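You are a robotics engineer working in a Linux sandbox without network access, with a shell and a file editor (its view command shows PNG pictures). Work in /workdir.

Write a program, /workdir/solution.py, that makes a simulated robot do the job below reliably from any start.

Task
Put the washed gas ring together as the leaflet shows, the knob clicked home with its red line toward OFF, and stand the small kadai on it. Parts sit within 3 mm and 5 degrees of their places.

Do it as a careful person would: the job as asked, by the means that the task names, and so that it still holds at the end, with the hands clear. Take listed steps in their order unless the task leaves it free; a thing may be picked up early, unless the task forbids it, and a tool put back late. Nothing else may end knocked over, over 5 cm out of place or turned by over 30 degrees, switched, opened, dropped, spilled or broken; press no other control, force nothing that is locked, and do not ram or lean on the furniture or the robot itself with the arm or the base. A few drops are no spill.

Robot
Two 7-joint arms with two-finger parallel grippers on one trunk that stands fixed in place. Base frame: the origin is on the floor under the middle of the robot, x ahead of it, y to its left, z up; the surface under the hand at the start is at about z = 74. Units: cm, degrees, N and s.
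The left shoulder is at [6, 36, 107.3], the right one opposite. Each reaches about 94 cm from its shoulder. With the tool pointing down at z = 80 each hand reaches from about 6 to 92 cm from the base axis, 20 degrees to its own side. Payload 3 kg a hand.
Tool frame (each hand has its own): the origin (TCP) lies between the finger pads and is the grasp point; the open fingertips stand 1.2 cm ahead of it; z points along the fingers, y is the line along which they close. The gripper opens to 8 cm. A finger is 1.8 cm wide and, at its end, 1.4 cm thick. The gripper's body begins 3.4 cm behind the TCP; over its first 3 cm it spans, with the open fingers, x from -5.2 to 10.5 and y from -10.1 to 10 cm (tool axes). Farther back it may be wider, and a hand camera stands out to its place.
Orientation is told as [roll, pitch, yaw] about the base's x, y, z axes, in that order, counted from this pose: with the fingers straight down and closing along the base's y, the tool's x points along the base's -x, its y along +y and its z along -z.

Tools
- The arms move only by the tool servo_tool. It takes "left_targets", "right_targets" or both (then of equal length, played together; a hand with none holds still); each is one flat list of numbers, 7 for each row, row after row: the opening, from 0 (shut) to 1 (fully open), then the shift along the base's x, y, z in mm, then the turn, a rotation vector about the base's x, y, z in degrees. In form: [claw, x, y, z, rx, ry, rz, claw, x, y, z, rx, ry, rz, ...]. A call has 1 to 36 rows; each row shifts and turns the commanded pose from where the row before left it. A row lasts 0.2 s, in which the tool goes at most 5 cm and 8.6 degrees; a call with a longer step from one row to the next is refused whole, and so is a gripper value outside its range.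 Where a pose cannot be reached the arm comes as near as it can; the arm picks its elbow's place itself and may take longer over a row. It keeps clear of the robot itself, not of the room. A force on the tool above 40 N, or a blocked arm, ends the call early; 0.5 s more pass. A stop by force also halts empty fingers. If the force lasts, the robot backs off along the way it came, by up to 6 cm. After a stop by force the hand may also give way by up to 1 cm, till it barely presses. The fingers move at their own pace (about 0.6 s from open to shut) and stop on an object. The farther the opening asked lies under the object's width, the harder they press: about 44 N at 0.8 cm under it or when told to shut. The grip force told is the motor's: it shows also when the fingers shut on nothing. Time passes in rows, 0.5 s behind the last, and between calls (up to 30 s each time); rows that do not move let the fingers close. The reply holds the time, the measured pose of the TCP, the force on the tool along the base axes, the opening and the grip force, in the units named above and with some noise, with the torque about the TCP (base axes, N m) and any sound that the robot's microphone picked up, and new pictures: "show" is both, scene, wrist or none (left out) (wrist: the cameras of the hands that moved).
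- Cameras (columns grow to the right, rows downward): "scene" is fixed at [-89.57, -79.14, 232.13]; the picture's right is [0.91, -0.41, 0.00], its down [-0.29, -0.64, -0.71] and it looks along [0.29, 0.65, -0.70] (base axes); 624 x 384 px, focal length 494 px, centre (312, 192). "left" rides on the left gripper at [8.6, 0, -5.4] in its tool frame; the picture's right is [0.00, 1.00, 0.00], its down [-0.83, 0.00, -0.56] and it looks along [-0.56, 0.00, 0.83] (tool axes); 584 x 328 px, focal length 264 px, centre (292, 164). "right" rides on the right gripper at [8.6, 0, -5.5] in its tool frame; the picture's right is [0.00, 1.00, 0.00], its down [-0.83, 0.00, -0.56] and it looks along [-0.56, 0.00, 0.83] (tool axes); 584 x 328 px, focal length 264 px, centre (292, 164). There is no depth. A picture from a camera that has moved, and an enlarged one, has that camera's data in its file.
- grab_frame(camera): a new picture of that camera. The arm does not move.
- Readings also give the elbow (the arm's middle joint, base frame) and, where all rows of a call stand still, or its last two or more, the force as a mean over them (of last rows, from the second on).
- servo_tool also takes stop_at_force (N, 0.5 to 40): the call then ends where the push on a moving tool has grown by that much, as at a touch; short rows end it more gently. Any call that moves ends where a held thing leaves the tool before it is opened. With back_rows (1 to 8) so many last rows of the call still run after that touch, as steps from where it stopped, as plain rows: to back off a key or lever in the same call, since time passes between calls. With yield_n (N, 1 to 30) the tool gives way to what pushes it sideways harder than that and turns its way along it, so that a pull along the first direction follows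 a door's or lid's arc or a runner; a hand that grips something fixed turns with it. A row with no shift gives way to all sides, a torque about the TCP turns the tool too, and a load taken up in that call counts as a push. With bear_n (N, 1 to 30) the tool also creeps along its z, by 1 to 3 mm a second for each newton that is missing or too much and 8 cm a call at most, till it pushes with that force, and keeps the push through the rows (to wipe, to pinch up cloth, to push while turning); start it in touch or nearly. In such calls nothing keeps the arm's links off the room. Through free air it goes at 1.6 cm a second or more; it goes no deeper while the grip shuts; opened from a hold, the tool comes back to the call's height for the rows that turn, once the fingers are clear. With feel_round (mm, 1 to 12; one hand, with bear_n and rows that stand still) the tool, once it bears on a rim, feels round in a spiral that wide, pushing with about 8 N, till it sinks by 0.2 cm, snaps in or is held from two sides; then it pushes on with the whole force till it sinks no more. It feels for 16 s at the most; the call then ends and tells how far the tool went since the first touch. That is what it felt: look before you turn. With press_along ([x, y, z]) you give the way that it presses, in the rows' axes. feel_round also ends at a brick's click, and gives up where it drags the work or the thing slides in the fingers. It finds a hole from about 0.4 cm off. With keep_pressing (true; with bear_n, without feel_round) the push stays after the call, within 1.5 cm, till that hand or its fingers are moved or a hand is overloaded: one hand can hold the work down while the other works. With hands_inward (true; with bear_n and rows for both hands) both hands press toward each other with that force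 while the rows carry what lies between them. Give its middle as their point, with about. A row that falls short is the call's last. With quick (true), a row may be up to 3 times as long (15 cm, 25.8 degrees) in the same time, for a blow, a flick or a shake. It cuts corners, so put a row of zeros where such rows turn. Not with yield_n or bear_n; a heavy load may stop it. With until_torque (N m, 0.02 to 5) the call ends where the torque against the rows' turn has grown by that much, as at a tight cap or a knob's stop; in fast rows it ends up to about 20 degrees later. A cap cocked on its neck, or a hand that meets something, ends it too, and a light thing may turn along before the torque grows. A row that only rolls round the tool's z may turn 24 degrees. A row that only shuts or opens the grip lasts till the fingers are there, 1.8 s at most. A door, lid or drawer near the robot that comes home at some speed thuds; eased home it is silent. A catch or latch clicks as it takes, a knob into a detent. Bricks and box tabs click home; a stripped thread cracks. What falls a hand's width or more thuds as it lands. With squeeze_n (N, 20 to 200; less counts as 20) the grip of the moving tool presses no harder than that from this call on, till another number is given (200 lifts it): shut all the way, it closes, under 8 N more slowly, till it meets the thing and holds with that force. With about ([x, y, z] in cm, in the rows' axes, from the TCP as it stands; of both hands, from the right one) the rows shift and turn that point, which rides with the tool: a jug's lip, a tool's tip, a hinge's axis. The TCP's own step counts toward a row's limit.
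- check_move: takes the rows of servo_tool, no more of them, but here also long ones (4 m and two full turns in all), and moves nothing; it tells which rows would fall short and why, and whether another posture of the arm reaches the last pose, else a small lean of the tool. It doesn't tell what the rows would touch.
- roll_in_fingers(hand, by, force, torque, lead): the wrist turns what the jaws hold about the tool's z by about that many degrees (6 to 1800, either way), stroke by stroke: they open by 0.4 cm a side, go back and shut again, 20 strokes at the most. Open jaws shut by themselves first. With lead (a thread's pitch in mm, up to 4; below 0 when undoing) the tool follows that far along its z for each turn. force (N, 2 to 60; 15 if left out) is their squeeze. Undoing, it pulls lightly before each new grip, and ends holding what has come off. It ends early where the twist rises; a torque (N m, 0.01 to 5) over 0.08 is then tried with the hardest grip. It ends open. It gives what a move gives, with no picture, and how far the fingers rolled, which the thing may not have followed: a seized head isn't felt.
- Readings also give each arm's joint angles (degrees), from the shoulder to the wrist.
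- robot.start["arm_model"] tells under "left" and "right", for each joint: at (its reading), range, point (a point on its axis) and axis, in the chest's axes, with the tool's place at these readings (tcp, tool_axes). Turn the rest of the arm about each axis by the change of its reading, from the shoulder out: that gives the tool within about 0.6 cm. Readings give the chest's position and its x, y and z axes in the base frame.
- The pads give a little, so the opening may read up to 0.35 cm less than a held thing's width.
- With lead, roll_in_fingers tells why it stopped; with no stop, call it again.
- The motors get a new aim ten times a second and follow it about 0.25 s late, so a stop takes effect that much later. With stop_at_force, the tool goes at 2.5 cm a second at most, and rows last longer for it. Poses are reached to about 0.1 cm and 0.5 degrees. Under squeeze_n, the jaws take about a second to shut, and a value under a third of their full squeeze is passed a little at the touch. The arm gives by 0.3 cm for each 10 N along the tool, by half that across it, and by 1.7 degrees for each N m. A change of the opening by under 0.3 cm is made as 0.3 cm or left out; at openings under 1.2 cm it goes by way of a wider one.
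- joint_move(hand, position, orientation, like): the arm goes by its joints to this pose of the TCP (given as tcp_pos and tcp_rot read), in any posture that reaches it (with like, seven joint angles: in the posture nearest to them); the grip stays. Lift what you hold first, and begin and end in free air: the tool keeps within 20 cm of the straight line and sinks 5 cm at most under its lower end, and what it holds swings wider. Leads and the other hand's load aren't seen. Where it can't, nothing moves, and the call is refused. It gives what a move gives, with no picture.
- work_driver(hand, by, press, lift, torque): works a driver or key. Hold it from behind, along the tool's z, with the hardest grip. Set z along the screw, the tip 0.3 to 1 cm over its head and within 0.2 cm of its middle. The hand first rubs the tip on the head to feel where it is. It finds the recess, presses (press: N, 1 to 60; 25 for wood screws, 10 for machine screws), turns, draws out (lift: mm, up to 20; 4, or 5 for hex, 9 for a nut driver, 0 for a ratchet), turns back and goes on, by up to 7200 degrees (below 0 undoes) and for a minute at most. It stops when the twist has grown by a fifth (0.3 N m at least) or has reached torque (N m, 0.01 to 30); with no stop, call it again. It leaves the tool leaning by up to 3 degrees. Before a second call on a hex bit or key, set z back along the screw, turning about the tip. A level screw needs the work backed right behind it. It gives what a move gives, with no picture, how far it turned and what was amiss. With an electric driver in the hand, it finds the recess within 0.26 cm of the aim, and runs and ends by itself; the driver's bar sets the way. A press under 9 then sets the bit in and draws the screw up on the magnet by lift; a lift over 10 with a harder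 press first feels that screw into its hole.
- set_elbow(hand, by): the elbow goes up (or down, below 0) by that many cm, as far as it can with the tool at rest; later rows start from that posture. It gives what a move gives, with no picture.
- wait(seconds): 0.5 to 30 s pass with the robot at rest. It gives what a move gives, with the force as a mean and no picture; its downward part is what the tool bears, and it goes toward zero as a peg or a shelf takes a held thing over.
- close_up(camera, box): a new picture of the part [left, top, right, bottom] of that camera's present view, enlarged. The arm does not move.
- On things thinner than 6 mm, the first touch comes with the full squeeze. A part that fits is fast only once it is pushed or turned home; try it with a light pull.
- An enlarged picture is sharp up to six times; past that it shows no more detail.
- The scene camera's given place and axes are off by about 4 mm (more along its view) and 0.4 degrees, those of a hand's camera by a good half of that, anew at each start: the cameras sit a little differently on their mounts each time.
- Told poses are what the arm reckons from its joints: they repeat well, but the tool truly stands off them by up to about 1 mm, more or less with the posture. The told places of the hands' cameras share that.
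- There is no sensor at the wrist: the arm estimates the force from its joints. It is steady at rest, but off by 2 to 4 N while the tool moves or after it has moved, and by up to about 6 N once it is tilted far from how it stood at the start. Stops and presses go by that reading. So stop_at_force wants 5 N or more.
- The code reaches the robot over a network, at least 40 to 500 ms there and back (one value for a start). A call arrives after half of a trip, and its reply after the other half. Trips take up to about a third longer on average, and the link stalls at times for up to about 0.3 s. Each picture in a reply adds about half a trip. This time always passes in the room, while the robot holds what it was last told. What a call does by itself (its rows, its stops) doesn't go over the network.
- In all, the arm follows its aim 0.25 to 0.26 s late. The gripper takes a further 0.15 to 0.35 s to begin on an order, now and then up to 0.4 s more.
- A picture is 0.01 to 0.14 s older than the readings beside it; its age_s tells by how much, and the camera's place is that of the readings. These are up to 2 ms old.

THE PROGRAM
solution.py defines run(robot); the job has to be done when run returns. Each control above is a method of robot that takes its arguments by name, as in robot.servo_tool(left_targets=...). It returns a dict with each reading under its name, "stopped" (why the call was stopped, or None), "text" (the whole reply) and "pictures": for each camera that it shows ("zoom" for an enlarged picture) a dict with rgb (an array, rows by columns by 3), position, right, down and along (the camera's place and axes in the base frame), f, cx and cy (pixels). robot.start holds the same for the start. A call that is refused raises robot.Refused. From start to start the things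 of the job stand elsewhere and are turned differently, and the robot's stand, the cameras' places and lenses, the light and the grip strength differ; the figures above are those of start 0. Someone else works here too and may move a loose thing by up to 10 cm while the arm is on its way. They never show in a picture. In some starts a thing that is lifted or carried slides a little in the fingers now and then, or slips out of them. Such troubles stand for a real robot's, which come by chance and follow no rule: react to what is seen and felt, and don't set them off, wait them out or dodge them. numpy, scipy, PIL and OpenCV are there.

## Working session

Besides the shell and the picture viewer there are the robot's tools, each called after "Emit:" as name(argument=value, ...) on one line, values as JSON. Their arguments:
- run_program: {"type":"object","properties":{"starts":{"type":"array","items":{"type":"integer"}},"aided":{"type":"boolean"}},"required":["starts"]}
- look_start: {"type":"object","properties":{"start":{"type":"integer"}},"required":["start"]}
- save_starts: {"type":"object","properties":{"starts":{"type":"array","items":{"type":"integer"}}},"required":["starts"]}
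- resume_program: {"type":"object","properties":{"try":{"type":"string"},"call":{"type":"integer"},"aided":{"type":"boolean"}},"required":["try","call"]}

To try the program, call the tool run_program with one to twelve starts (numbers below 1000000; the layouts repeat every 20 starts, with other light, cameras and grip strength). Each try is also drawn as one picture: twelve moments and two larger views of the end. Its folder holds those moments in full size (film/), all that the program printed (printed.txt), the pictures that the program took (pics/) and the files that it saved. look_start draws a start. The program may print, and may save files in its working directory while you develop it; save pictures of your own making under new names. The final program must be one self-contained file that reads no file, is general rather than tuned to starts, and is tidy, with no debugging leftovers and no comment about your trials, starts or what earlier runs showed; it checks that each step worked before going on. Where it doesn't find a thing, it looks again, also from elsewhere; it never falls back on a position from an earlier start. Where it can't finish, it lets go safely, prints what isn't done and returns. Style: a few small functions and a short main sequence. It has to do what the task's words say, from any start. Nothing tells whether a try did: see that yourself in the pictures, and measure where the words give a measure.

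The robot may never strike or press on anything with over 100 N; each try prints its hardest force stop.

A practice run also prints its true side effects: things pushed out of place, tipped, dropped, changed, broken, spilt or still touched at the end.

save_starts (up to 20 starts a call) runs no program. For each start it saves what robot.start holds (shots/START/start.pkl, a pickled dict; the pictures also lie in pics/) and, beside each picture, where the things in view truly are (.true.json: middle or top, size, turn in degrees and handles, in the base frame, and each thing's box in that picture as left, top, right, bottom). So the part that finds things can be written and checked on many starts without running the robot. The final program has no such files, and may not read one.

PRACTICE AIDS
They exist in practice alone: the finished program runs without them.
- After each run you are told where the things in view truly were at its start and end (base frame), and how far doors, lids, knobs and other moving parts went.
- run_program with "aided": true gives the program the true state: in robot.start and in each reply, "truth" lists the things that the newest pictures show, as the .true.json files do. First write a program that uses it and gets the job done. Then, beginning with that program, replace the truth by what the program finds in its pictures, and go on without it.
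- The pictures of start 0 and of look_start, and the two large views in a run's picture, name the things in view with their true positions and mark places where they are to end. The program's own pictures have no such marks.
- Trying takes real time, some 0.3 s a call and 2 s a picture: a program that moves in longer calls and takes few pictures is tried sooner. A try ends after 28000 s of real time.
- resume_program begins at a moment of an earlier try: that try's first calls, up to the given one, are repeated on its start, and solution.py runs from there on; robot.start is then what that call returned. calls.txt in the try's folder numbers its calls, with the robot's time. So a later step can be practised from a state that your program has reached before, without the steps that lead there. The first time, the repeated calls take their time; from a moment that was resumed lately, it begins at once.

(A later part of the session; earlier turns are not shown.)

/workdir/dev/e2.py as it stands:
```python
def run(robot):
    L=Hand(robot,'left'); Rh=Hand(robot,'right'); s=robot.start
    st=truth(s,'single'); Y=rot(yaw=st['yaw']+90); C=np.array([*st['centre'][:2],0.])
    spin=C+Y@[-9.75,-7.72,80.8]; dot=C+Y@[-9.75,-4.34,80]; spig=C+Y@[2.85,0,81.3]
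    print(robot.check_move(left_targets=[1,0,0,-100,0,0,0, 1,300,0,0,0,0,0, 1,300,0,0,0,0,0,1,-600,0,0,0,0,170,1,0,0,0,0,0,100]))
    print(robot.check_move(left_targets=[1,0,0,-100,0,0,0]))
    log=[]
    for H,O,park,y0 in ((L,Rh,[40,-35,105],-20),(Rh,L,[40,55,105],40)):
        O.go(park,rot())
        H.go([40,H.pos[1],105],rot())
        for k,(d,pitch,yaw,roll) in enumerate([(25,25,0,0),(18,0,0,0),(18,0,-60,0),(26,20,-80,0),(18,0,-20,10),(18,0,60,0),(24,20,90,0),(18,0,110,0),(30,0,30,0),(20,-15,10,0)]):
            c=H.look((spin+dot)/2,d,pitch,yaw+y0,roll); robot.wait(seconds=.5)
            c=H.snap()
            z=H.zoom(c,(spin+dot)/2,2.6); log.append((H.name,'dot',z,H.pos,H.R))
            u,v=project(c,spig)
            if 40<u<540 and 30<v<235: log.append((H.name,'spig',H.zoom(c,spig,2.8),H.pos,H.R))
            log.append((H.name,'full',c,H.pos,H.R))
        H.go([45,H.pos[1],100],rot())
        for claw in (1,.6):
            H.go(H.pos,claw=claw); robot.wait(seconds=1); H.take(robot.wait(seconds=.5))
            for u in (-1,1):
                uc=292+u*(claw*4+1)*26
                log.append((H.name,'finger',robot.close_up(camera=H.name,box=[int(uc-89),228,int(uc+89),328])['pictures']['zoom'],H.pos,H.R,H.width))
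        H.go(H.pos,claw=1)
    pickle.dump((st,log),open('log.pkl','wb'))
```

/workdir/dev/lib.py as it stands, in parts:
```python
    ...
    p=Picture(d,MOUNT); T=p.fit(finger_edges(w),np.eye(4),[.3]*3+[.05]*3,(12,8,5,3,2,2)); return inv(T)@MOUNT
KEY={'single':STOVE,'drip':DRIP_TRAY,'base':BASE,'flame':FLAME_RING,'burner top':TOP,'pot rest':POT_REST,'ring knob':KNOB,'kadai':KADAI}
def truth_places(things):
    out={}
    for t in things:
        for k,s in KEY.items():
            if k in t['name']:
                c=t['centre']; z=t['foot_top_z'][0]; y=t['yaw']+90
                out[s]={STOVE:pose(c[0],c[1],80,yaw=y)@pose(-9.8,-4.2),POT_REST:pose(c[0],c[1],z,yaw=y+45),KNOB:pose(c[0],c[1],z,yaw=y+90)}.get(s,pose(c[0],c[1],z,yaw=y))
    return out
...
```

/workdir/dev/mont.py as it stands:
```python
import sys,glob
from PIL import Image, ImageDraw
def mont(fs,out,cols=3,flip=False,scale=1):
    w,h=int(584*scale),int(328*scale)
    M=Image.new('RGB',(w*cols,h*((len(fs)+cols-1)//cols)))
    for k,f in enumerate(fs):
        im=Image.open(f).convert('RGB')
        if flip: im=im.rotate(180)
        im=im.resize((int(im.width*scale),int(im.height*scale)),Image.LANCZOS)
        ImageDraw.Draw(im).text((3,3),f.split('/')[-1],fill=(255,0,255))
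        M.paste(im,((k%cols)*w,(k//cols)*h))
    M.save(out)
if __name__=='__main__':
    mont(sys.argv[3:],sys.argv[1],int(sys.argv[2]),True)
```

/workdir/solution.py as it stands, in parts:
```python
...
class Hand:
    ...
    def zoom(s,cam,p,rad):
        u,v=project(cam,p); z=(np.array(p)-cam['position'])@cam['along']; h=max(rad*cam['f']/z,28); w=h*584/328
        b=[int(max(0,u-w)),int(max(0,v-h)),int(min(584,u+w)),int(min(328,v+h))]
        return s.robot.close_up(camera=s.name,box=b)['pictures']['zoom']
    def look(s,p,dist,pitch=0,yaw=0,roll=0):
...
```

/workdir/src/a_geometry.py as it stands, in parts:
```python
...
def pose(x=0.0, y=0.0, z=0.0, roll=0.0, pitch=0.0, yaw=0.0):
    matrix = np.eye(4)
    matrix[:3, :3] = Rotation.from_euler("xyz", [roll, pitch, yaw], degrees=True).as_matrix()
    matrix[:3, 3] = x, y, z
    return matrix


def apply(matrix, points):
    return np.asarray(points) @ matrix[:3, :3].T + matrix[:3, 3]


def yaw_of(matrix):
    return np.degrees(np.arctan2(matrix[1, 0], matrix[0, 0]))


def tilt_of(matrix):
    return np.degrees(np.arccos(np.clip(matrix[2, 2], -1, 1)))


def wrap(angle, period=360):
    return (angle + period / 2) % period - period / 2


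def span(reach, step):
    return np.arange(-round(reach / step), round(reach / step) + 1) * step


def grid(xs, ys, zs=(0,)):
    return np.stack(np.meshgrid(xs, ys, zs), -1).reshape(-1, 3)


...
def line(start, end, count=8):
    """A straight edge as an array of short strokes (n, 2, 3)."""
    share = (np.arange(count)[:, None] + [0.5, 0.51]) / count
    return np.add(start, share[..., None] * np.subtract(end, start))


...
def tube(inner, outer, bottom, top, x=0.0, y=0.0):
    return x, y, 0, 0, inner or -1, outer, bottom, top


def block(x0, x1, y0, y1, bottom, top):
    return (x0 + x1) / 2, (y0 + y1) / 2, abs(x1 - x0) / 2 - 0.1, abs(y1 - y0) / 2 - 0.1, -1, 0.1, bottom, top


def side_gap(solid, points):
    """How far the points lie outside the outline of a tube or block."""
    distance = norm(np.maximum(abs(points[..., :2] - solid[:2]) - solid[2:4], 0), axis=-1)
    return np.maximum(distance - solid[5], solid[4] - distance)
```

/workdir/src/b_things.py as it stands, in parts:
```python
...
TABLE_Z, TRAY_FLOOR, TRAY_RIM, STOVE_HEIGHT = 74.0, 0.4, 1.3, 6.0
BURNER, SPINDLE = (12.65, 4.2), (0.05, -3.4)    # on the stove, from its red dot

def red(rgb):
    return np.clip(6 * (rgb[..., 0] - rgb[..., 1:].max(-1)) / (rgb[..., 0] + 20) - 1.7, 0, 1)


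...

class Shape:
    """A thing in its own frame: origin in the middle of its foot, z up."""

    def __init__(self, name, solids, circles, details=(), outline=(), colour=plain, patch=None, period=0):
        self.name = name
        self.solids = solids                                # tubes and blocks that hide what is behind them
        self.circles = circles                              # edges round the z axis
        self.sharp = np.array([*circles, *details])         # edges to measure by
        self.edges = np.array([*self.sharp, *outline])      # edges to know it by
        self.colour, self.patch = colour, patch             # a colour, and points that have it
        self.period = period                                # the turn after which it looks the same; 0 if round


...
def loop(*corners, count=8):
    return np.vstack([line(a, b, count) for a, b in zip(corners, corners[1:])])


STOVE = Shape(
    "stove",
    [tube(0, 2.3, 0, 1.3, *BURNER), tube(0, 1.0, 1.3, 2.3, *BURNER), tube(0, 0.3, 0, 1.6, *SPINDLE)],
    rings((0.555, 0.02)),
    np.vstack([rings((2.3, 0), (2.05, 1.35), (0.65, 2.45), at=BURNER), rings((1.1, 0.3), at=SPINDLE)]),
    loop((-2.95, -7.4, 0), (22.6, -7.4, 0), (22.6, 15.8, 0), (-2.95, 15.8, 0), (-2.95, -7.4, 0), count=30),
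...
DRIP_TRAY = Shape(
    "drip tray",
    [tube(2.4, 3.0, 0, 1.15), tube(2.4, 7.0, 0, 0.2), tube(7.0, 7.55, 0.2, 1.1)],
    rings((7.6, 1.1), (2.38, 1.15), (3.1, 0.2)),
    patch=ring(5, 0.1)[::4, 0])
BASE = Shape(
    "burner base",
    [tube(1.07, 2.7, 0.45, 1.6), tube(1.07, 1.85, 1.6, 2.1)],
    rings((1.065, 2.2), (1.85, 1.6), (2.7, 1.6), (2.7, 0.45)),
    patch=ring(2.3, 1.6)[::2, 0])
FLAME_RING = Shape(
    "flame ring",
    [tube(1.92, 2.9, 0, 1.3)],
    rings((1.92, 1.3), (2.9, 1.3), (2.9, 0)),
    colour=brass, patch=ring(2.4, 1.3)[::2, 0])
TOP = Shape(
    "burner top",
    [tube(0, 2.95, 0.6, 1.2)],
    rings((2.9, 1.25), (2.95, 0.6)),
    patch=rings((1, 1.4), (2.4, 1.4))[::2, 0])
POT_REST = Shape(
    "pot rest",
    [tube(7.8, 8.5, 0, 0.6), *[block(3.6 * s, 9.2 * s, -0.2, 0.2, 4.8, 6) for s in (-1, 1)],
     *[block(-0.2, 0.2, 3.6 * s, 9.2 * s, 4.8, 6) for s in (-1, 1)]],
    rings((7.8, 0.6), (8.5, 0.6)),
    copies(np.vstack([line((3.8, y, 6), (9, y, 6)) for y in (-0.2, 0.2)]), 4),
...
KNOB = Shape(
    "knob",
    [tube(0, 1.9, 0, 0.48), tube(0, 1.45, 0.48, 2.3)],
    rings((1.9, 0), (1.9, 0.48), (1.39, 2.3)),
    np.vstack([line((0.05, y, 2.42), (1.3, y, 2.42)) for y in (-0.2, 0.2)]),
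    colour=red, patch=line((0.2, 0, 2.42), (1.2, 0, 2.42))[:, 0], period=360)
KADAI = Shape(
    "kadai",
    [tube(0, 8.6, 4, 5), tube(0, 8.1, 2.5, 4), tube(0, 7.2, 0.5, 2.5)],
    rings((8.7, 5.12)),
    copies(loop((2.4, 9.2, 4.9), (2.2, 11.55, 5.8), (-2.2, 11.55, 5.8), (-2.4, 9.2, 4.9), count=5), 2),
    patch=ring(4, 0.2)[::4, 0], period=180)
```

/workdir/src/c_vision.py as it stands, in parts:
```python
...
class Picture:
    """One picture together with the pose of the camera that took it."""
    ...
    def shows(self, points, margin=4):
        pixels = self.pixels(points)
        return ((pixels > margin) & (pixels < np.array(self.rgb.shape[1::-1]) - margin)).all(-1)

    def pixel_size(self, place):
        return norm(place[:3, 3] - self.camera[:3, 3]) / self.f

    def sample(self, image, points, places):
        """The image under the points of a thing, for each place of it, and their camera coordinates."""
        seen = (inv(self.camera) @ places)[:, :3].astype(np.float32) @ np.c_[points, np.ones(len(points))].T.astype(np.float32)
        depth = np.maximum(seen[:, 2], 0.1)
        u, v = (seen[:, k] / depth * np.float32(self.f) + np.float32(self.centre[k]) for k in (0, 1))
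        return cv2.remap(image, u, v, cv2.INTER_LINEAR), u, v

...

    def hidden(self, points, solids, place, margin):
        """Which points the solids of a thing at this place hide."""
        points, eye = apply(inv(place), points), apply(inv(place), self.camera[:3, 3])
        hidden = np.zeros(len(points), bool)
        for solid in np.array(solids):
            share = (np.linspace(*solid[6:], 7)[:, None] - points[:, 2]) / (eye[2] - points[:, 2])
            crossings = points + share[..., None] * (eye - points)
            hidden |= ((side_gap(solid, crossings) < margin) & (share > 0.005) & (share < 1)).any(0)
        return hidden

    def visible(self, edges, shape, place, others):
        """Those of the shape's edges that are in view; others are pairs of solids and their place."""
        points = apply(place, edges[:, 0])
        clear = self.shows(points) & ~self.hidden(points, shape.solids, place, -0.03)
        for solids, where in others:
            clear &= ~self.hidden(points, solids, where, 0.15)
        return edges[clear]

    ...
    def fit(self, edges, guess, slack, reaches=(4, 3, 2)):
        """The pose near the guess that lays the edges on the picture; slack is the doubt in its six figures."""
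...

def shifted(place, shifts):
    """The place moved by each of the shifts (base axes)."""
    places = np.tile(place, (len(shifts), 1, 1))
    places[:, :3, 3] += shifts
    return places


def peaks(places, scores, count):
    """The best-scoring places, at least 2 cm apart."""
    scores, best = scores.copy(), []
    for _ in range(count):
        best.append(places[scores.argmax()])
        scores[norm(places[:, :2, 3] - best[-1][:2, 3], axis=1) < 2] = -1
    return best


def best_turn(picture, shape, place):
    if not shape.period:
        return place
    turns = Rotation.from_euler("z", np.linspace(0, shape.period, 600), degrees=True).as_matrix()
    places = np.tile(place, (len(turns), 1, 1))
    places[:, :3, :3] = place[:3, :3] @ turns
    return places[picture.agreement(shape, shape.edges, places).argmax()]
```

```bash
cd /workdir; python3 - <<'E'
s=open('src/b_things.py').read()
a=s.index('def red('); b=s.index('class Shape')
s=s[:a]+'''def tint(rgb, weights, low, high):
    """From 0 to 1, how strongly a colour leans the given way, whatever its brightness."""
    return np.clip((np.log(rgb + 12) @ np.float32(weights) - low) / (high - low), 0, 1)


def red(rgb):
    return tint(rgb, (1, -1.5, 0.5), 0.25, 0.5)


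def brass(rgb):
    return tint(rgb, (-0.7, 1.7, -1), 0.15, 0.3)


def tray_colour(rgb):
    return tint(rgb, (-1, 1, 0), 0.1, 0.25)


def plain(rgb):
    return 1 - np.maximum(brass(rgb), tray_colour(rgb))


'''+s[b:]
s=s.replace('''    [tube(0, 2.3, 0, 1.3, *BURNER), tube(0, 1.0, 1.3, 2.3, *BURNER), tube(0, 0.3, 0, 1.6, *SPINDLE)],''','''    [block(-3, 22.6, -7.4, 15.8, -STOVE_HEIGHT, -0.3), tube(0, 2.3, 0, 1.3, *BURNER),
     tube(0, 1.0, 1.3, 2.3, *BURNER), tube(0, 0.3, 0, 1.6, *SPINDLE)],''')
s+='''

class Step:
    """One picture of the leaflet."""

    def __init__(self, part, seat, mate, grips, width, opening, peek=(0, 0, 8), press=0):
        self.part = part
        self.seat = seat            # where it belongs, in the stove's frame
        self.mate = mate            # what it sits on
        self.grips = grips          # poses of the hand in the part's frame
        self.width = width          # what the fingers close on
        self.opening = opening      # how wide they come down
        self.peek = peek            # shift of the hand from where it sees the mate past the part
        self.press = press          # the most that it may be pushed with, if it clicks home


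def grips_round(z):
    return [pose(z=z, yaw=yaw) for yaw in range(0, 360, 10)]


PRONG_GRIPS = [pose(yaw=yaw) @ pose(-6.5, 0, 5.4) for yaw in range(0, 360, 90)]
WALL_GRIPS = [pose(yaw=side + yaw) @ pose(0, 7.97, 3.5, roll=-19) @ pose(yaw=flip)
              for side, yaw, flip in product((90, 270), range(-50, 51, 10), (0, 180))]
STEPS = [
    Step(DRIP_TRAY, pose(*BURNER), STOVE, grips_round(1.55), 5.55, 8, peek=(-5.5, 0, 5)),
    Step(BASE, pose(*BURNER, 1.2), STOVE, grips_round(1.7), 5.3, 6.8),
    Step(FLAME_RING, pose(*BURNER, 2.8), BASE, grips_round(1.5), 5.75, 7.1),
    Step(TOP, pose(*BURNER, 3.5), FLAME_RING, grips_round(1.7), 5.8, 7.2),
    Step(POT_REST, pose(*BURNER, yaw=45), DRIP_TRAY, PRONG_GRIPS, 0.4, 2.8),
    Step(KNOB, pose(*SPINDLE, 0.3, yaw=90), STOVE, grips_round(1.8), 2.95, 4.8, press=34),
    Step(KADAI, pose(*BURNER, 6), POT_REST, WALL_GRIPS, 0.4, 2.8, peek=(4, 0, 6)),
]
'''
open('src/b_things.py','w').write(s)

s=open('src/c_vision.py').read()
a=s.index('    def sample('); b=s.index('    def hidden(')
s=s[:a]+'''    def traces(self, points, places):
        """Columns and rows at which the points of a thing show, for each of many places of it."""
        seen = np.float32(inv(self.camera)[:3] @ places) @ np.float32(np.c_[points, np.ones(len(points))].T)
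        scale = np.float32(self.f) / np.maximum(seen[:, 2], 0.1)
        return seen[:, 0] * scale + np.float32(self.centre[0]), seen[:, 1] * scale + np.float32(self.centre[1])

    def agreement(self, shape, edges, places):
        """For each place, how well the picture shows these edges and the shape's colour (1 at best)."""
        scores, colours = [], shape.colour(self.rgb)
        for some in np.array_split(places, len(places) // 2000 + 1):
            (u, v), (u1, v1) = self.traces(edges[:, 0], some), self.traces(edges[:, 1], some)
            a, b, grain = u1 - u, v1 - v, cv2.remap(self.grain, u, v, cv2.INTER_LINEAR)
            along = ((b * b - a * a) * grain[..., 0] - 2 * a * b * grain[..., 1]) / (a * a + b * b + 1e-9)
            colour = cv2.remap(colours, *self.traces(shape.patch, some), cv2.INTER_LINEAR)
            scores.append(along.mean(1) * np.clip(0.2 + 1.6 * colour.mean(1), 0, 1))
        return np.concatenate(scores)

'''+s[b:]
a=s.index('def shifted(')
s=s[:a]+'''def shifted(place, shifts):
    """The place moved by each of the shifts (base axes)."""
    places = np.tile(place, (len(shifts), 1, 1))
    places[:, :3, 3] += shifts
    return places


def likely_places(picture, shape, edges, places, count):
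    """The places that agree best with the picture, at least 2 cm apart."""
    rough = picture.agreement(shape, edges[::len(edges) // 12], places)
    places = places[np.argsort(rough)[-4000:]]
    scores, best = picture.agreement(shape, edges, places), []
    while len(best) < count and scores.max() > 0.15:
        best.append(places[scores.argmax()])
        scores[norm(places[:, :2, 3] - best[-1][:2, 3], axis=1) < 2] = 0
    return best


def best_turn(picture, shape, place):
    if not shape.period:
        return place
    turns = Rotation.from_euler("z", np.linspace(0, shape.period, 600), degrees=True).as_matrix()
    places = np.tile(place, (len(turns), 1, 1))
    places[:, :3, :3] = place[:3, :3] @ turns
    return places[picture.agreement(shape, shape.edges, places).argmax()]


def measure(picture, shape, guess, others, slack):
    """The shape's pose near the guess, after a score for how well the picture shows it there."""
    edges = picture.visible(shape.sharp, shape, guess, others)
    if len(edges) < max(12, 0.15 * len(shape.sharp)):
        return 0, guess
    place = picture.fit(edges, guess, slack)
    return picture.agreement(shape, edges, place[None])[0], place


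def best_of(sightings):
    return max(sightings, key=lambda sighting: sighting[0], default=(0, None))
'''
open('src/c_vision.py','w').write(s)
E
cat > src/d_hands.py <<'E'


# ---------------------------------------------------------------- the hands
# A hand's frame has its origin at the TCP, z toward the wrist and the camera on the side of -x.

CAMERA_MOUNT = pose(-8.55, 0, 5.44, pitch=-34.2) @ pose(roll=180, yaw=90)
FINGER_EDGES = np.vstack([line(ends[:3], ends[3:], 14) for ends in [
    (-0.857, 1.405, -1.037, -0.85, 1.424, 0.333), (-0.833, 0.944, -0.995, -0.84, 0.943, 0.322),
    (-0.862, 0.8, 0.477, 0.648, 0.798, 0.483), (0.814, 0.654, 0.493, 0.783, -0.064, 0.488),
    (0.896, 0.004, 0.51, 0.913, 0.001, -0.263), (-0.747, 0.827, -1.158, -0.719, 0.016, -1.161),
    (-0.85, 1.541, 0.446, -0.94, 2.107, 1.425), (0.941, 0.808, 0.481, 0.981, 1.054, 0.908)]])
BODY = [block(-2.2, 2.2, -10.3, 10.3, 3.4, 11), block(-11.2, -2, -1.9, 1.9, 4.9, 10), block(2, 5.4, -1.9, 1.9, 4.6, 9)]
SHOULDER, ARM_REACH, STIFFNESS = (6, 36, 107.3), 70, 33


def fingers(width):
    return [block(-1, 1, side * (width / 2 + inner), side * (width / 2 + outer), bottom, top) for side in (-1, 1)
            for inner, outer, bottom, top in ((0, 1.5, -1.2, 0.5), (0.7, 2.7, 0.5, 3.5))]


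def raised(place, height):
    return pose(z=height) @ place


class Setback(Exception):
    """Something did not go as meant; the step may be tried again."""


class Hand:
    def __init__(self, robot, name):
        self.robot, self.name = robot, name
        self.side = 1 if name == "left" else -1
        self.read(robot.start)
        self.opening, self.mount = self.width, CAMERA_MOUNT
        self.calibrate(robot.start["pictures"][name])

    def read(self, reply):
        self.pose = pose(*reply[self.name + "_tcp_pos"], *reply[self.name + "_tcp_rot"])
        self.force = np.array(reply[self.name + "_force"])
        self.width = reply[self.name + "_grip_width"]
        return reply

    def calibrate(self, data):
        """Finds where the camera truly sits from how it sees the fingers."""
        edges = FINGER_EDGES + [0, self.width / 2, 0]
        edges = np.vstack([edges, edges * [1, -1, 1]])
        error = Picture(data, self.mount).fit(edges, pose(), [0.3] * 3 + [0.05] * 3, (12, 8, 5, 3, 2, 2))
        self.mount = inv(error) @ self.mount

    def bearing(self, place):
        """The yaw at which the wrist is in the middle of its range there."""
        return np.degrees(np.arctan2(place[1, 3] - self.side * SHOULDER[1], place[0, 3] - SHOULDER[0])) - 45 * self.side

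    def twist(self, place):
        return wrap(yaw_of(place) - self.bearing(place))

    def stretch(self, place):
        """The distance from the shoulder to the wrist."""
        x, y, z = apply(place, (0, 0, 20.7)) - np.multiply(SHOULDER, (1, self.side, 1))
        return np.hypot(np.hypot(x, y) - 8.8, z)

    def figures(self, place):
        roll, pitch, _ = Rotation.from_matrix(place[:3, :3]).as_euler("xyz", degrees=True)
        return np.r_[place[:3, 3], roll, pitch, self.bearing(place) + self.twist(place)]

    def rows(self, start, end, shares):
        """Rows through these shares of the way, turning as the wrist's range allows."""
        start, end = self.figures(start), self.figures(end)
        way = [pose(*(start + share * (end - start))) for share in shares]
        return [[self.opening / 8, *10 * (b[:3, 3] - a[:3, 3]),
                 *Rotation.from_matrix(b[:3, :3] @ a[:3, :3].T).as_rotvec(degrees=True)] for a, b in zip(way, way[1:])]

    def targets(self, rows):
        return {self.name + "_targets": np.ravel(rows).tolist()}

    def can_reach(self, places):
        rows = [row for a, b in zip([self.pose, *places], places) for row in self.rows(a, b, np.linspace(0, 1, 4))]
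        return "every row is in reach" in self.robot.check_move(**self.targets(rows))["text"]

    def play(self, rows, **options):
        for first in range(0, len(rows), 36):
            reply = self.read(self.robot.servo_tool(**self.targets(rows[first:first + 36]), **options))
            if reply["stopped"]:
                break
        return reply

    def move(self, target, pace=3.0):
        """Goes smoothly through free air, at about pace cm a row."""
        change = self.figures(target) - self.figures(self.pose)
        time = np.linspace(0, 1, 3 + int(max(norm(change[:3]) / pace, abs(change[3:]).sum() / 5.4)))
        reply = self.play(self.rows(self.pose, target, [*(time * time * (3 - 2 * time)), 1]))
        if reply["stopped"] or norm(self.pose[:3, 3] - target[:3, 3]) > 1.5:
            raise Setback(f"the {self.name} hand did not arrive: {reply['stopped'] or 'out of reach'}")

    def feel(self, target, force, pace=0.3):
        """Goes slowly till it is there or is pushed back with the force."""
        count = 2 + int(norm(target[:3, 3] - self.pose[:3, 3]) / pace)
        return self.play(self.rows(self.pose, target, np.linspace(0, 1, count)), stop_at_force=force)

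    def open_to(self, opening):
        self.opening = opening
        self.play([[opening / 8, 0, 0, 0, 0, 0, 0]] * 2)

    def look(self):
        return Picture(self.robot.grab_frame(camera=self.name)["pictures"][self.name], self.pose @ self.mount)

    def close_up(self, picture, points):
        """An enlarged picture of where these points show."""
        pixels, size = picture.pixels(points), np.array(picture.rgb.shape[1::-1])
        middle = (pixels.min(0) + pixels.max(0)) / 2
        half = size / 2 * np.clip(((np.ptp(pixels, axis=0) + 30) / size).max(), 0.3, 1)
        middle = np.clip(middle, half, size - half)
        box = np.r_[middle - half, middle + half].round().astype(int).tolist()
        return Picture(self.robot.close_up(camera=self.name, box=box)["pictures"]["zoom"], picture.camera)

    def park(self):
        self.move(pose(*self.pose[:2, 3], max(self.pose[2, 3], 100), yaw=yaw_of(self.pose)))
        self.move(pose(34, 56 * self.side, 110))
E
cat > src/e_table.py <<'E'


# ---------------------------------------------------------------- what is where

SEEN = 0.45
VIEWPOINTS = [{"left": (53, 42), "right": (53, -14)}, {"left": (68, 30), "right": (66, -8)},
              {"left": (40, 20), "right": (42, -34)}, {"left": (58, 60), "right": (64, -34)}]
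SEARCH_ORDER = [STOVE, POT_REST, DRIP_TRAY, KADAI, FLAME_RING, KNOB, BASE, TOP]
LYING = (0.5, 0.5, 0.1, 0.3, 0.3, 2)
FREE = (0.3, 0.3, 0.3, 1, 1, 2)


class Table:
    """The places of the things, as last seen."""

    def __init__(self):
        self.places, self.rims = {}, np.zeros((0, 3))

    def in_the_way(self, shape, hand):
        """All that may hide the shape from the hand's camera."""
        things = [(other.solids, place) for other, place in self.places.items() if other is not shape]
        return things + [(fingers(hand.width), hand.pose)]

    def obstacles(self, shape):
        """Points on the edges of all but the shape."""
        things = [apply(place, other.edges[:, 0]) for other, place in self.places.items() if other is not shape]
        return np.vstack(things + [self.rims])

    def standing_places(self, picture, shape, middle, reach):
        """Places in view, round the middle, where the shape could stand on the table or on the stove."""
        steps = span(reach, min(1.6 * picture.pixel_size(pose(*middle, TABLE_Z)), 0.3))
        points = grid(steps, steps) + (*middle, TABLE_Z + TRAY_FLOOR / 2)
        if shape is STOVE:
            points[:, 2] = TABLE_Z + STOVE_HEIGHT
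        elif STOVE in self.places:
            on_stove = side_gap(np.array(STOVE.solids[0]), apply(inv(self.places[STOVE]), points)) < 0
            points[on_stove, 2] = TABLE_Z + STOVE_HEIGHT
        return shifted(pose(), points[picture.shows(points)])

    def taken(self, shape, place):
        """Whether the middle of another thing is there."""
        middles = [apply(where, (*BURNER, 0) if other is STOVE else (0, 0, 0))
                   for other, where in self.places.items() if other is not shape]
        return any(norm(middle[:2] - place[:2, 3]) < 3 for middle in middles)

    def search(self, hand, picture, shape, middle, reach):
        """The best sighting of the shape standing within reach of the middle."""
        places = self.standing_places(picture, shape, middle, reach)
        if not len(places):
            return 0, None
        guesses = [best_turn(picture, shape, place) for place in likely_places(picture, shape, shape.circles, places, 5)
                   if not self.taken(shape, place)]
        return best_of(measure(picture, shape, guess, self.in_the_way(shape, hand), LYING) for guess in guesses)

    def survey(self, hands, shapes):
        """Looks for the shapes from above, from further places as long as one is missing."""
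        for shape in shapes:
            self.places.pop(shape, None)
        views = []
        for viewpoints in VIEWPOINTS:
            for hand in hands:
                hand.move(pose(*hand.pose[:2, 3], 113.5, yaw=yaw_of(hand.pose)))
                hand.open_to(8)
                hand.move(pose(*viewpoints[hand.name], 113.5, pitch=25))
            pictures = [hand.look() for hand in hands]
            views += pictures
            for shape in [shape for shape in SEARCH_ORDER if shape in shapes and shape not in self.places]:
                score, place = best_of(self.search(hand, picture, shape, picture.camera[:2, 3], 50)
                                       for hand, picture in zip(hands, pictures))
                if score > SEEN:
                    self.places[shape] = place
            if all(shape in self.places for shape in shapes):
                break
        if not len(self.rims):
            self.rims = tray_rims(views)

    def sharpen(self, hand, picture, shape, guess, slack):
        """The shape's pose once more, from an enlarged picture."""
        others = self.in_the_way(shape, hand)
        edges = picture.visible(shape.sharp, shape, guess, others)
        enlarged = hand.close_up(picture, apply(guess, edges[:, 0]))
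        return enlarged.fit(enlarged.visible(edges, shape, guess, others), guess, slack)

    def recheck(self, hand, picture, shape, slack=FREE):
        """Measures the shape anew where it was, or near there; says whether it was found."""
        before, others = self.places[shape], self.in_the_way(shape, hand)
        edges = picture.visible(shape.edges, shape, before, others)
        guesses = [before]
        if len(edges) >= 12:
            steps = span(1, picture.pixel_size(before))
            guesses += likely_places(picture, shape, edges, shifted(before, grid(steps, steps)), 1)
        guesses += [best_turn(picture, shape, guess) for guess in guesses[1:]]
        score, place = best_of(measure(picture, shape, guess, others, slack) for guess in guesses)
        if score < SEEN:
            score, place = self.search(hand, picture, shape, before[:2, 3], 12)
        if score < SEEN:
            return False
        self.places[shape] = self.sharpen(hand, picture, shape, place, slack)
        return True

    def recheck_held(self, hand, picture, shape, held):
        """The pose of the shape in the hand, which may have slid from where it was held."""
        others, steps = self.in_the_way(shape, hand), span(1.6, 0.08)
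        slides = grid(steps, [0], steps) @ hand.pose[:3, :3].T
        places = np.vstack([shifted(hand.pose @ pose(pitch=pitch) @ held, slides) for pitch in span(30, 3)])
        edges = picture.visible(shape.edges, shape, hand.pose @ held, others)
        guesses = [hand.pose @ held, *likely_places(picture, shape, edges, places, 1)]
        score, place = best_of(measure(picture, shape, guess, others, FREE) for guess in guesses)
        if score < SEEN:
            raise Setback(f"the {shape.name} is not seen in the hand")
        self.places[shape] = self.sharpen(hand, picture, shape, place, FREE)
        return inv(hand.pose) @ self.places[shape]


def tray_rims(pictures):
    """Points along the rims of the drying trays."""
    xs, ys = np.arange(10, 100, 0.25), np.arange(-70, 95, 0.25)
    points = grid(xs, ys, [TABLE_Z + TRAY_RIM]).reshape(len(ys), len(xs), 3)
    mask = np.max([cv2.remap(tray_colour(picture.rgb), np.float32(picture.pixels(points)), None, cv2.INTER_LINEAR)
                   for picture in pictures], axis=0) > 0.6
    mask = cv2.morphologyEx(np.uint8(mask), cv2.MORPH_OPEN, np.ones((3, 3)))
    rims = [np.zeros((0, 3))]
    for contour in cv2.findContours(mask, cv2.RETR_EXTERNAL, cv2.CHAIN_APPROX_SIMPLE)[0]:
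        middle, size, angle = cv2.minAreaRect(np.float32(points[contour[:, 0, 1], contour[:, 0, 0], :2]))
        if min(size) > 15:
            for inset in (0, 2):
                corners = np.c_[cv2.boxPoints((middle, np.subtract(size, inset), angle)), [TABLE_Z + TRAY_RIM] * 4]
                rims.append(loop(*corners, corners[0], count=50)[:, 0])
    return np.vstack(rims)
E
cat > src/f_job.py <<'E'


# ---------------------------------------------------------------- choosing a grip

def clearance(place, opening, points):
    """The least gap between the points and a hand that comes down to this place."""
    points = apply(inv(place), points)
    points = points[(points[:, 2] > -3) & (norm(points[:, :2], axis=1) < 14)]
    gaps = [np.maximum(side_gap(solid, points), solid[6] - points[:, 2]) for solid in np.array(BODY + fingers(opening))]
    return np.min(gaps, initial=2)


def strain(hand, place, opening, obstacles):
    """How awkward it is for the hand to work at this place."""
    return (40 * max(0, 1.3 - clearance(place, opening, obstacles)) ** 2
            + 0.05 * max(0, hand.stretch(place) - ARM_REACH + 12) ** 2
            + (hand.twist(place) / 110) ** 6 + (wrap(yaw_of(place) - hand.bearing(place) - 45 * hand.side) / 120) ** 2)


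def upright(place):
    return pose(*place[:3, 3], yaw=yaw_of(place))


def choose_grip(hands, table, step):
    """The hand, its pose for picking the part up, and the part's pose on its seat."""
    place, obstacles = table.places[step.part], table.obstacles(step.part)
    place = upright(place) if tilt_of(place) < 8 else place
    turns = np.arange(0, 360, step.part.period or 30)
    seats = [table.places[STOVE] @ step.seat @ pose(yaw=turn) for turn in turns]
    options = []
    for hand, grip in product(hands, step.grips):
        pick = place @ grip
        picking = strain(hand, pick, step.opening, obstacles) + 0.02 * norm(hand.figures(pick) - hand.figures(hand.pose)) ** 0.5
        for seat in seats:
            turning = abs(hand.figures(seat @ grip)[5] - hand.figures(pick)[5]) / 100
            options.append((picking + turning + strain(hand, seat @ grip, step.opening, obstacles), hand, pick, seat, grip))
    for _, hand, pick, seat, grip in sorted(options, key=lambda option: option[0])[:40]:
        if hand.can_reach([raised(pick, 10), pick, raised(seat @ grip, 8), seat @ grip]):
            return hand, pick, seat
    raise Setback(f"no hand reaches both the {step.part.name} and its place")


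# ---------------------------------------------------------------- fitting one part

def travel(hand, target, height):
    """Goes up to the height, over to the target, and down to it."""
    if hand.pose[2, 3] < height - 1:
        hand.move(raised(hand.pose, height - hand.pose[2, 3]))
    hand.move(raised(target, max(0, height - target[2, 3])))
    if target[2, 3] < height:
        hand.move(target)


def approach(hands, table, step):
    """Brings a hand over the part, following it if it is moved; gives the hand, its grip and the seat."""
    for _ in range(8):
        hand, pick, seat = choose_grip(hands, table, step)
        for other in hands:
            if other is not hand:
                other.park()
        hand.opening = step.opening
        if norm(hand.figures(hand.pose) - hand.figures(pick @ pose(z=8))) > 3:
            travel(hand, pick @ pose(z=8), table.obstacles(None)[:, 2].max() + 4)
        before = table.places[step.part]
        if not table.recheck(hand, hand.look(), step.part):
            raise Setback(f"the {step.part.name} is not where it was")
        after = table.places[step.part]
        turned = abs(wrap(yaw_of(after) - yaw_of(before), step.part.period)) if step.part.period else 0
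        if norm(after[:3, 3] - before[:3, 3]) < 0.3 and turned < 2:
            return hand, raised(pick, 0) + pose(*(after[:3, 3] - before[:3, 3])) - pose(), seat
    raise Setback(f"the {step.part.name} is not seen steadily")


def pick_up(hand, table, step, pick):
    """Takes the part; gives its pose in the hand."""
    before = table.places[step.part]
    hand.move(pick @ pose(z=3))
    if not table.recheck(hand, hand.look(), step.part) or norm(table.places[step.part][:3, 3] - before[:3, 3]) > 0.4:
        raise Setback(f"the {step.part.name} has moved")
    if hand.feel(pick, 8, pace=0.4)["stopped"]:
        raise Setback(f"something is in the way at the {step.part.name}")
    hand.move(pick)
    hand.open_to(0)
    if abs(hand.width - step.width) > 0.3:
        raise Setback(f"the fingers did not close on the {step.part.name}")
    held = inv(hand.pose) @ table.places[step.part]
    hand.move(raised(hand.pose, 2), pace=0.5)
    return table.recheck_held(hand, hand.look(), step.part, held)


def seat_now(table, step, seat):
    """The seat, turned like this one, on the mate as it was last seen."""
    own = table.places[STOVE] @ step.seat
    turn = wrap(yaw_of(seat) - yaw_of(own))
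    turn = turn - wrap(turn, step.part.period) if step.part.period else turn
    x, y = (own if step.mate is STOVE else table.places[step.mate])[:2, 3]
    return pose(x, y, TABLE_Z + STOVE_HEIGHT + step.seat[2, 3], yaw=yaw_of(own) + turn)


def line_up(hand, table, step, seat, held):
    """Brings the part over its seat by sight; gives the hand's pose at which it is seated."""
    height = table.obstacles(step.part)[:, 2].max() + 2 + hand.pose[2, 3] - table.places[step.part][2, 3]
    travel(hand, seat @ inv(held) @ pose(*step.peek), height)
    picture = hand.look()
    held = table.recheck_held(hand, picture, step.part, held)
    if not table.recheck(hand, picture, step.mate, LYING):
        raise Setback(f"the {step.mate.name} is not where it was")
    seat = seat_now(table, step, seat)
    hand.move(raised(seat @ inv(held), 3.2))
    held = table.recheck_held(hand, hand.look(), step.part, held)
    return seat @ inv(held), held


def set_down(hand, step, target):
    """Lowers the part onto its seat; says whether it went all the way."""
    for height in (2, 1, -0.1):
        if hand.feel(raised(target, height), 6)["stopped"]:
            break
    return hand.pose[2, 3] - target[2, 3] < 0.3


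def press_home(hand, step, target):
    """Pushes the part down till it clicks; says whether it did."""
    rest = hand.force[2]
    for _ in range(16):
        reply = hand.play([[0, 0, 0, -1.2, 0, 0, 0]])
        clicked = bool(reply.get("heard"))
        if clicked or hand.force[2] - rest > step.press:
            break
    hand.move(raised(hand.pose, max(0, hand.force[2] - rest) / STIFFNESS))
    return clicked


def let_go(hand, opening):
    hand.open_to(opening)
    hand.move(hand.pose @ pose(z=3), pace=0.7)
    hand.move(hand.pose @ pose(z=5))


def is_seated(hand, table, step):
    if not table.recheck(hand, hand.look(), step.part):
        raise Setback(f"the {step.part.name} is not seen on its seat")
    place = table.places[step.part]
    error = inv(seat_now(table, step, place)) @ place
    return norm(error[:2, 3]) < 0.22 and abs(error[2, 3]) < 0.3 and tilt_of(error) < 3.5 and abs(yaw_of(error)) < 3.5


def fit_part(hands, table, step):
    hand, pick, seat = approach(hands, table, step)
    held = pick_up(hand, table, step, pick)
    for _ in range(3):
        target, held = line_up(hand, table, step, seat, held)
        if set_down(hand, step, target) if not step.press else (set_down(hand, step, target), press_home(hand, step, target))[1]:
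            break
        hand.move(raised(hand.pose, 3))
    table.places[step.part] = hand.pose @ held
    let_go(hand, step.opening)
    if not is_seated(hand, table, step):
        raise Setback(f"the {step.part.name} does not sit right")


def run(robot):
    hands, table = [Hand(robot, "left"), Hand(robot, "right")], Table()
    table.survey(hands, SEARCH_ORDER)
    for step in STEPS:
        fit_part(hands, table, step)
    for hand in hands:
        hand.park()
E
cat > dev/hooks.py <<'E'


# ================= dev hooks
import pickle, time as _time, traceback
from PIL import Image
_KEY={'single':STOVE,'drip':DRIP_TRAY,'base':BASE,'flame':FLAME_RING,'burner top':TOP,'pot rest':POT_REST,'ring knob':KNOB,'kadai':KADAI}
_S={'truth':{},'n':0,'t':0,'log':[],'calls':0}
def _truth(r):
    for t in r.get('truth') or []:
        for k,s in _KEY.items():
            if k in t['name']:
                c=t['centre']; z=t['foot_top_z'][0]; y=t['yaw']+90
                _S['truth'][s]=({STOVE:pose(c[0],c[1],80,yaw=y)@pose(-9.8,-4.2),POT_REST:pose(c[0],c[1],z,yaw=y+45),KNOB:pose(c[0],c[1],z,yaw=y+90)}.get(s,pose(c[0],c[1],z,yaw=y)),t['tilt'])
class _Robot:
    def __init__(s,r): s._r=r; s.start=r.start; s.Refused=r.Refused; _truth(r.start)
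    def __getattr__(s,n):
        def f(**k):
            r=getattr(s._r,n)(**k); _truth(r); _S['t']=r.get('t',_S['t']); _S['calls']+=1
            if r.get('stopped') or r.get('heard'): _p('   !',n,r.get('stopped'),r.get('heard'))
            if n=='check_move' and 'every row' not in r['text']: _p('   check',r['text'][:150])
            return r
        return f
def _p(*a): print('%6.1f #%d'%(_S['t'],_S['calls']),*a)
def _f(T): return '[%.2f %.2f %.2f | %.1f %.1f %.1f]'%(*T[:3,3],*Rotation.from_matrix(T[:3,:3]).as_euler('xyz',degrees=True))
def _err(s,T):
    if s not in _S['truth']: return ''
    U,tilt=_S['truth'][s]
    return ' err %s yaw %.1f truetilt %s'%((T[:3,3]-U[:3,3]).round(2),wrap(yaw_of(T)-yaw_of(U),s.period) if s.period else 0,tilt)
def _wrap(owner,name,after):
    g=globals(); fn=getattr(owner,name) if owner else g[name]
    def w(*a,**k):
        r=fn(*a,**k); after(r,*a,**k); return r
    setattr(owner,name,w) if owner else g.__setitem__(name,w)
def _draw(p,sets,tag):
    im=(255*(p.rgb/255)**.7).astype(np.uint8)
    for pts,col in sets:
        for u,v in p.pixels(pts):
            if abs(u)<5000 and abs(v)<5000: cv2.circle(im,(int(round(u)),int(round(v))),1,col,-1)
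    _S['n']+=1; Image.fromarray(im).save('o%03d_%s.jpg'%(_S['n'],tag.replace(' ','_')),quality=88); return 'o%03d'%_S['n']
_wrap(None,'best_of',lambda r,x:_S.__setitem__('score',r[0]))
_wrap(Hand,'close_up',lambda r,*a:_S.__setitem__('zoom',r))
def _sharp(r,table,hand,picture,shape,guess,slack):
    z=_S['zoom']; oth=table.in_the_way(shape,hand); e=z.visible(shape.sharp,shape,r,oth)
    n=_draw(z,[(apply(r,e[:,0]),(255,0,255))],shape.name)
    _p('   see',n,shape.name,'score %.2f vis %.2f'%(_S['score'],len(e)/len(shape.sharp)),_f(r),'zoomshift',(r[:3,3]-guess[:3,3]).round(2),_err(shape,r))
    if SAVE: _S['log'].append(dict(name=shape.name,place=r,others=oth,truth=_S['truth'].get(shape),hand=hand.pose,opening=hand.opening,zoom=dict(rgb=z.rgb.astype(np.uint8),f=z.f,cx=z.centre[0]+.5,cy=z.centre[1]+.5),full=dict(rgb=picture.rgb.astype(np.uint8),f=picture.f,cx=picture.centre[0]+.5,cy=picture.centre[1]+.5),camera=z.camera))
_wrap(Table,'sharpen',_sharp)
_wrap(Table,'recheck',lambda r,t,h,p,s,*a:r or _p('   NOT FOUND',s.name,'%.2f'%_S['score'],_draw(p,[(apply(t.places[s],s.edges[:,0]),(255,0,255))],'lost '+s.name)))
_wrap(Table,'recheck_held',lambda r,t,h,p,s,held:_p('   held',_f(r),'was',_f(held),'w',h.width))
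_wrap(Table,'survey',lambda r,t,hands,shapes:[_p('survey',s.name,_f(t.places[s])+_err(s,t.places[s]) if s in t.places else 'MISSING') for s in shapes])
_wrap(None,'choose_grip',lambda r,hands,t,step,*a:_p('grip',step.part.name,r[0].name,_f(r[1]),'seat',_f(r[2]),'clear %.1f'%clearance(r[1],step.opening,t.obstacles(step.part))))
_wrap(Hand,'feel',lambda r,h,T,*a,**k:_p('   feel off',(h.pose[:3,3]-T[:3,3]).round(2),'F',h.force))
_wrap(Hand,'open_to',lambda r,h,o:_p('   open',o,'w',h.width,'F',h.force))
_wrap(None,'is_seated',lambda r,h,t,step:_p('SEATED' if r else 'NOT SEATED',step.part.name,_f(inv(seat_now(t,step,t.places[step.part]))@t.places[step.part])))
_play=Hand.play
def _pl(h,rows,**k):
    r=_play(h,rows,**k)
    if len(rows)==1: _p('   row',h.pose[:3,3].round(2),h.force,h.width)
    return r
Hand.play=_pl
_sb=Setback.__init__
def _sbi(s,*a): _sb(s,*a); _p('SETBACK',*a)
Setback.__init__=_sbi
_run=run
def run(robot):
    t0=_time.process_time()
    try: _run(_Robot(robot))
    except Exception: traceback.print_exc(file=__import__('sys').stdout)
    if SAVE: pickle.dump(_S['log'],open('log.pkl','wb'))
    _p('END cpu %.0f'%(_time.process_time()-t0)); print(' '*1500)
E
cat > dev/build.sh <<'E'
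cd /workdir; cat src/*.py > solution.py
if [ "$1" != final ]; then echo "SAVE=${1:-0}" >> solution.py; cat dev/hooks.py >> solution.py; fi
python3 -c "
import numpy as np
exec(open('solution.py').read())
print('ok',len(open('solution.py').read().splitlines()))"
E
sh dev/build.sh 1; python3 -c "
exec(open('/workdir/solution.py').read())
print(CAMERA_MOUNT.round(3))
print((np.diag([-1,1,-1,1])@pose(8.55,0,-5.44,pitch=-34.2)@pose(yaw=90)).round(3))"
```

```text
ok 825
[[ 0.     0.827  0.562 -8.55 ]
 [ 1.    -0.    -0.     0.   ]
 [ 0.     0.562 -0.827  5.44 ]
 [ 0.     0.     0.     1.   ]]
[[-0.     0.827  0.562 -8.55 ]
 [ 1.     0.     0.     0.   ]
 [-0.     0.562 -0.827  5.44 ]
 [ 0.     0.     0.     1.   ]]
```

Emit:
run_program(starts=[1], aided=true)

```text
start 1: the program ran to its end; ended at 50 s after 35 calls; force stops 0; side effects: gr drip is still touched; picture: runs/010_start1/film.png
truly, at the start (base frame, cm): single gas ring middle [52.9, 17.3, 78.2], turned 92.0 degrees; round drip tray middle [35.8, 53.9, 75.0], turned -91.0 degrees; grey burner base middle [40.6, -2.6, 75.5], turned 111.0 degrees; brass flame ring middle [34.9, -10.8, 75.0], turned -88.0 degrees; black burner top middle [42.1, -16.6, 75.1], turned -88.0 degrees; four prong pot rest middle [52.5, 44.9, 77.4], turned -91.0 degrees; small aluminium kadai middle [55.9, -9.6, 77.5], turned -90.0 degrees; black gas ring knob middle [37.2, -25.2, 75.6], turned -12.0 degrees; gas ring leaflet middle [78.0, 18.0, 87.3], turned -90.0 degrees; teal drying tray middle [47.5, -13.2, 74.6], turned -88.0 degrees; blue drying tray middle [45.0, 48.6, 74.6], turned -91.0 degrees; yellow napkin middle [66.1, -41.0, 74.6], its own corners [[58.6, -40.8, 74.1], [48.4, -50.4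, 74.2], [67.1, -34.8, 74.2], [85.5, -34.3, 74.9]], 54% lying open
truly, at the end (base frame, cm): single gas ring middle [52.9, 17.3, 78.2], turned 92.0 degrees; round drip tray middle [35.8, 53.9, 75.0], turned -91.0 degrees; grey burner base middle [40.6, -2.6, 75.5], turned 111.0 degrees; brass flame ring middle [34.9, -10.8, 75.0], turned -88.0 degrees; black burner top middle [42.1, -16.6, 75.1], turned -88.0 degrees; four prong pot rest middle [52.5, 44.9, 77.4], turned -91.0 degrees; small aluminium kadai middle [55.9, -9.6, 77.5], turned -90.0 degrees; black gas ring knob middle [37.2, -25.2, 75.6], turned -12.0 degrees; blue drying tray middle [45.0, 48.6, 74.6], turned -91.0 degrees
t 0
  47.2 #34    see o002 drip tray score 0.86 vis 0.76 [35.95 53.83 74.23 | -0.1 0.0 -0.2] zoomshift [ 0.01 -0.01 -0.01]  err [ 0.15 -0.07 -0.17] yaw 0.0 truetilt 0
  50.1 #35    ! servo_tool stopped in row 8 (left hand): the force on the tool changed by as much as was asked; the commanded pose now lies on the row's line, as far along as the tool got None
  50.1 #35    feel off [0.01 0.05 0.21] F [ 0.4 -0.6  1.1]
  50.1 #35 SETBACK something is in the way at the drip tray
Traceback (most recent call last):
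  File "solution.py", line 822, in run
    try: _run(_Robot(robot))
         ~~~~^^^^^^^^^^^^^^^
  File "solution.py", line 752, in run
    fit_part(hands, table, step)
    ~~~~~~~~^^^^^^^^^^^^^^^^^^^^
  File "solution.py", line 736, in fit_part
    held = pick_up(hand, table, step, pick)
  File "solution.py", line 667, in pick_up
    raise Setback(f"something is in the way at the {step.part.name}")
<run_path>.Setback: something is in the way at the drip tray
  50.1 #35 END cpu 4
```

```bash
cd /workdir; cat runs/010_start1/printed.txt | head -30 | cut -c1-200; ls runs/010_start1; python3 - <<'E'
import sys,glob; sys.path.insert(0,'dev')
from mont import mont
mont(sorted(glob.glob('runs/010_start1/o*.jpg')),'pics/a.png',2)
E
```

```text
   2.3 #2    open 8 w 7.99 F [ 0.  -1.7 -1. ]
   6.6 #5    open 8 w 7.99 F [-3.  -1.1 -0.7]
  14.3 #10    open 8 w 7.99 F [1.4 0.1 0.2]
  19.8 #13    open 8 w 7.99 F [-0.4  1.3 -0.5]
  25.5 #18    open 8 w 7.99 F [-0.3 -1.2 -0.9]
  31.4 #21    open 8 w 7.99 F [-3.2  0.1  0.5]
  34.8 #24 survey stove [62.45 21.97 79.97 | 0.0 0.0 -177.4] err [-0.1   0.13 -0.03] yaw 0.6 truetilt 0
  34.8 #24 survey pot rest [52.55 44.95 74.17 | -0.0 -0.0 44.2] err [ 0.05  0.05 -0.23] yaw 0.2 truetilt 0
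  34.8 #24 survey drip tray [35.77 54.00 74.16 | -0.0 -0.0 -0.1] err [-0.03  0.1  -0.24] yaw 0.0 truetilt 0
  34.8 #24 survey kadai [55.83 -9.60 74.15 | 0.0 0.1 1.1] err [-0.07 -0.   -0.25] yaw 1.1 truetilt 0
  34.8 #24 survey flame ring [34.77 -10.80 74.20 | 0.0 0.0 0.0] err [-0.13 -0.   -0.2 ] yaw 0.0 truetilt 0
  34.8 #24 survey knob [37.18 -25.20 74.20 | -0.0 -0.0 167.3] err [-0.02 -0.   -0.2 ] yaw -0.7 truetilt 0
  34.8 #24 survey burner base [40.51 -2.58 74.19 | 0.0 0.0 -0.0] err [-0.09  0.02 -0.21] yaw 0.0 truetilt 0
  34.8 #24 survey burner top [41.99 -16.62 74.19 | 0.0 -0.0 -0.0] err [-0.11 -0.02 -0.21] yaw 0.0 truetilt 0
  34.8 #25 grip drip tray left [35.77 54.00 75.71 | 0.0 0.0 -40.1] seat [50.00 17.19 79.96 | -0.0 -0.0 2.6] clear 1.7
  45.4 #31    see o001 drip tray score 0.81 vis 0.84 [35.92 53.86 74.20 | 0.0 0.1 -0.2] zoomshift [-0.   -0.01 -0.  ]  err [ 0.12 -0.04 -0.2 ] yaw 0.0 truetilt 0
  47.2 #34    see o002 drip tray score 0.86 vis 0.76 [35.95 53.83 74.23 | -0.1 0.0 -0.2] zoomshift [ 0.01 -0.01 -0.01]  err [ 0.15 -0.07 -0.17] yaw 0.0 truetilt 0
  50.1 #35    ! servo_tool stopped in row 8 (left hand): the force on the tool changed by as much as was asked; the commanded pose now lies on the row's line, as far along as the tool got None
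  50.1 #35    feel off [0.01 0.05 0.21] F [ 0.4 -0.6  1.1]
  50.1 #35 SETBACK something is in the way at the drip tray
Traceback (most recent call last):
  File "solution.py", line 822, in run
    try: _run(_Robot(robot))
         ~~~~^^^^^^^^^^^^^^^
  File "solution.py", line 752, in run
    fit_part(hands, table, step)
    ~~~~~~~~^^^^^^^^^^^^^^^^^^^^
  File "solution.py", line 736, in fit_part
    held = pick_up(hand, table, step, pick)
  File "solution.py", line 667, in pick_up
calls.txt
film
film.png
log.pkl
o001_drip_tray.jpg
o002_drip_tray.jpg
pics
printed.txt
solution.py
```

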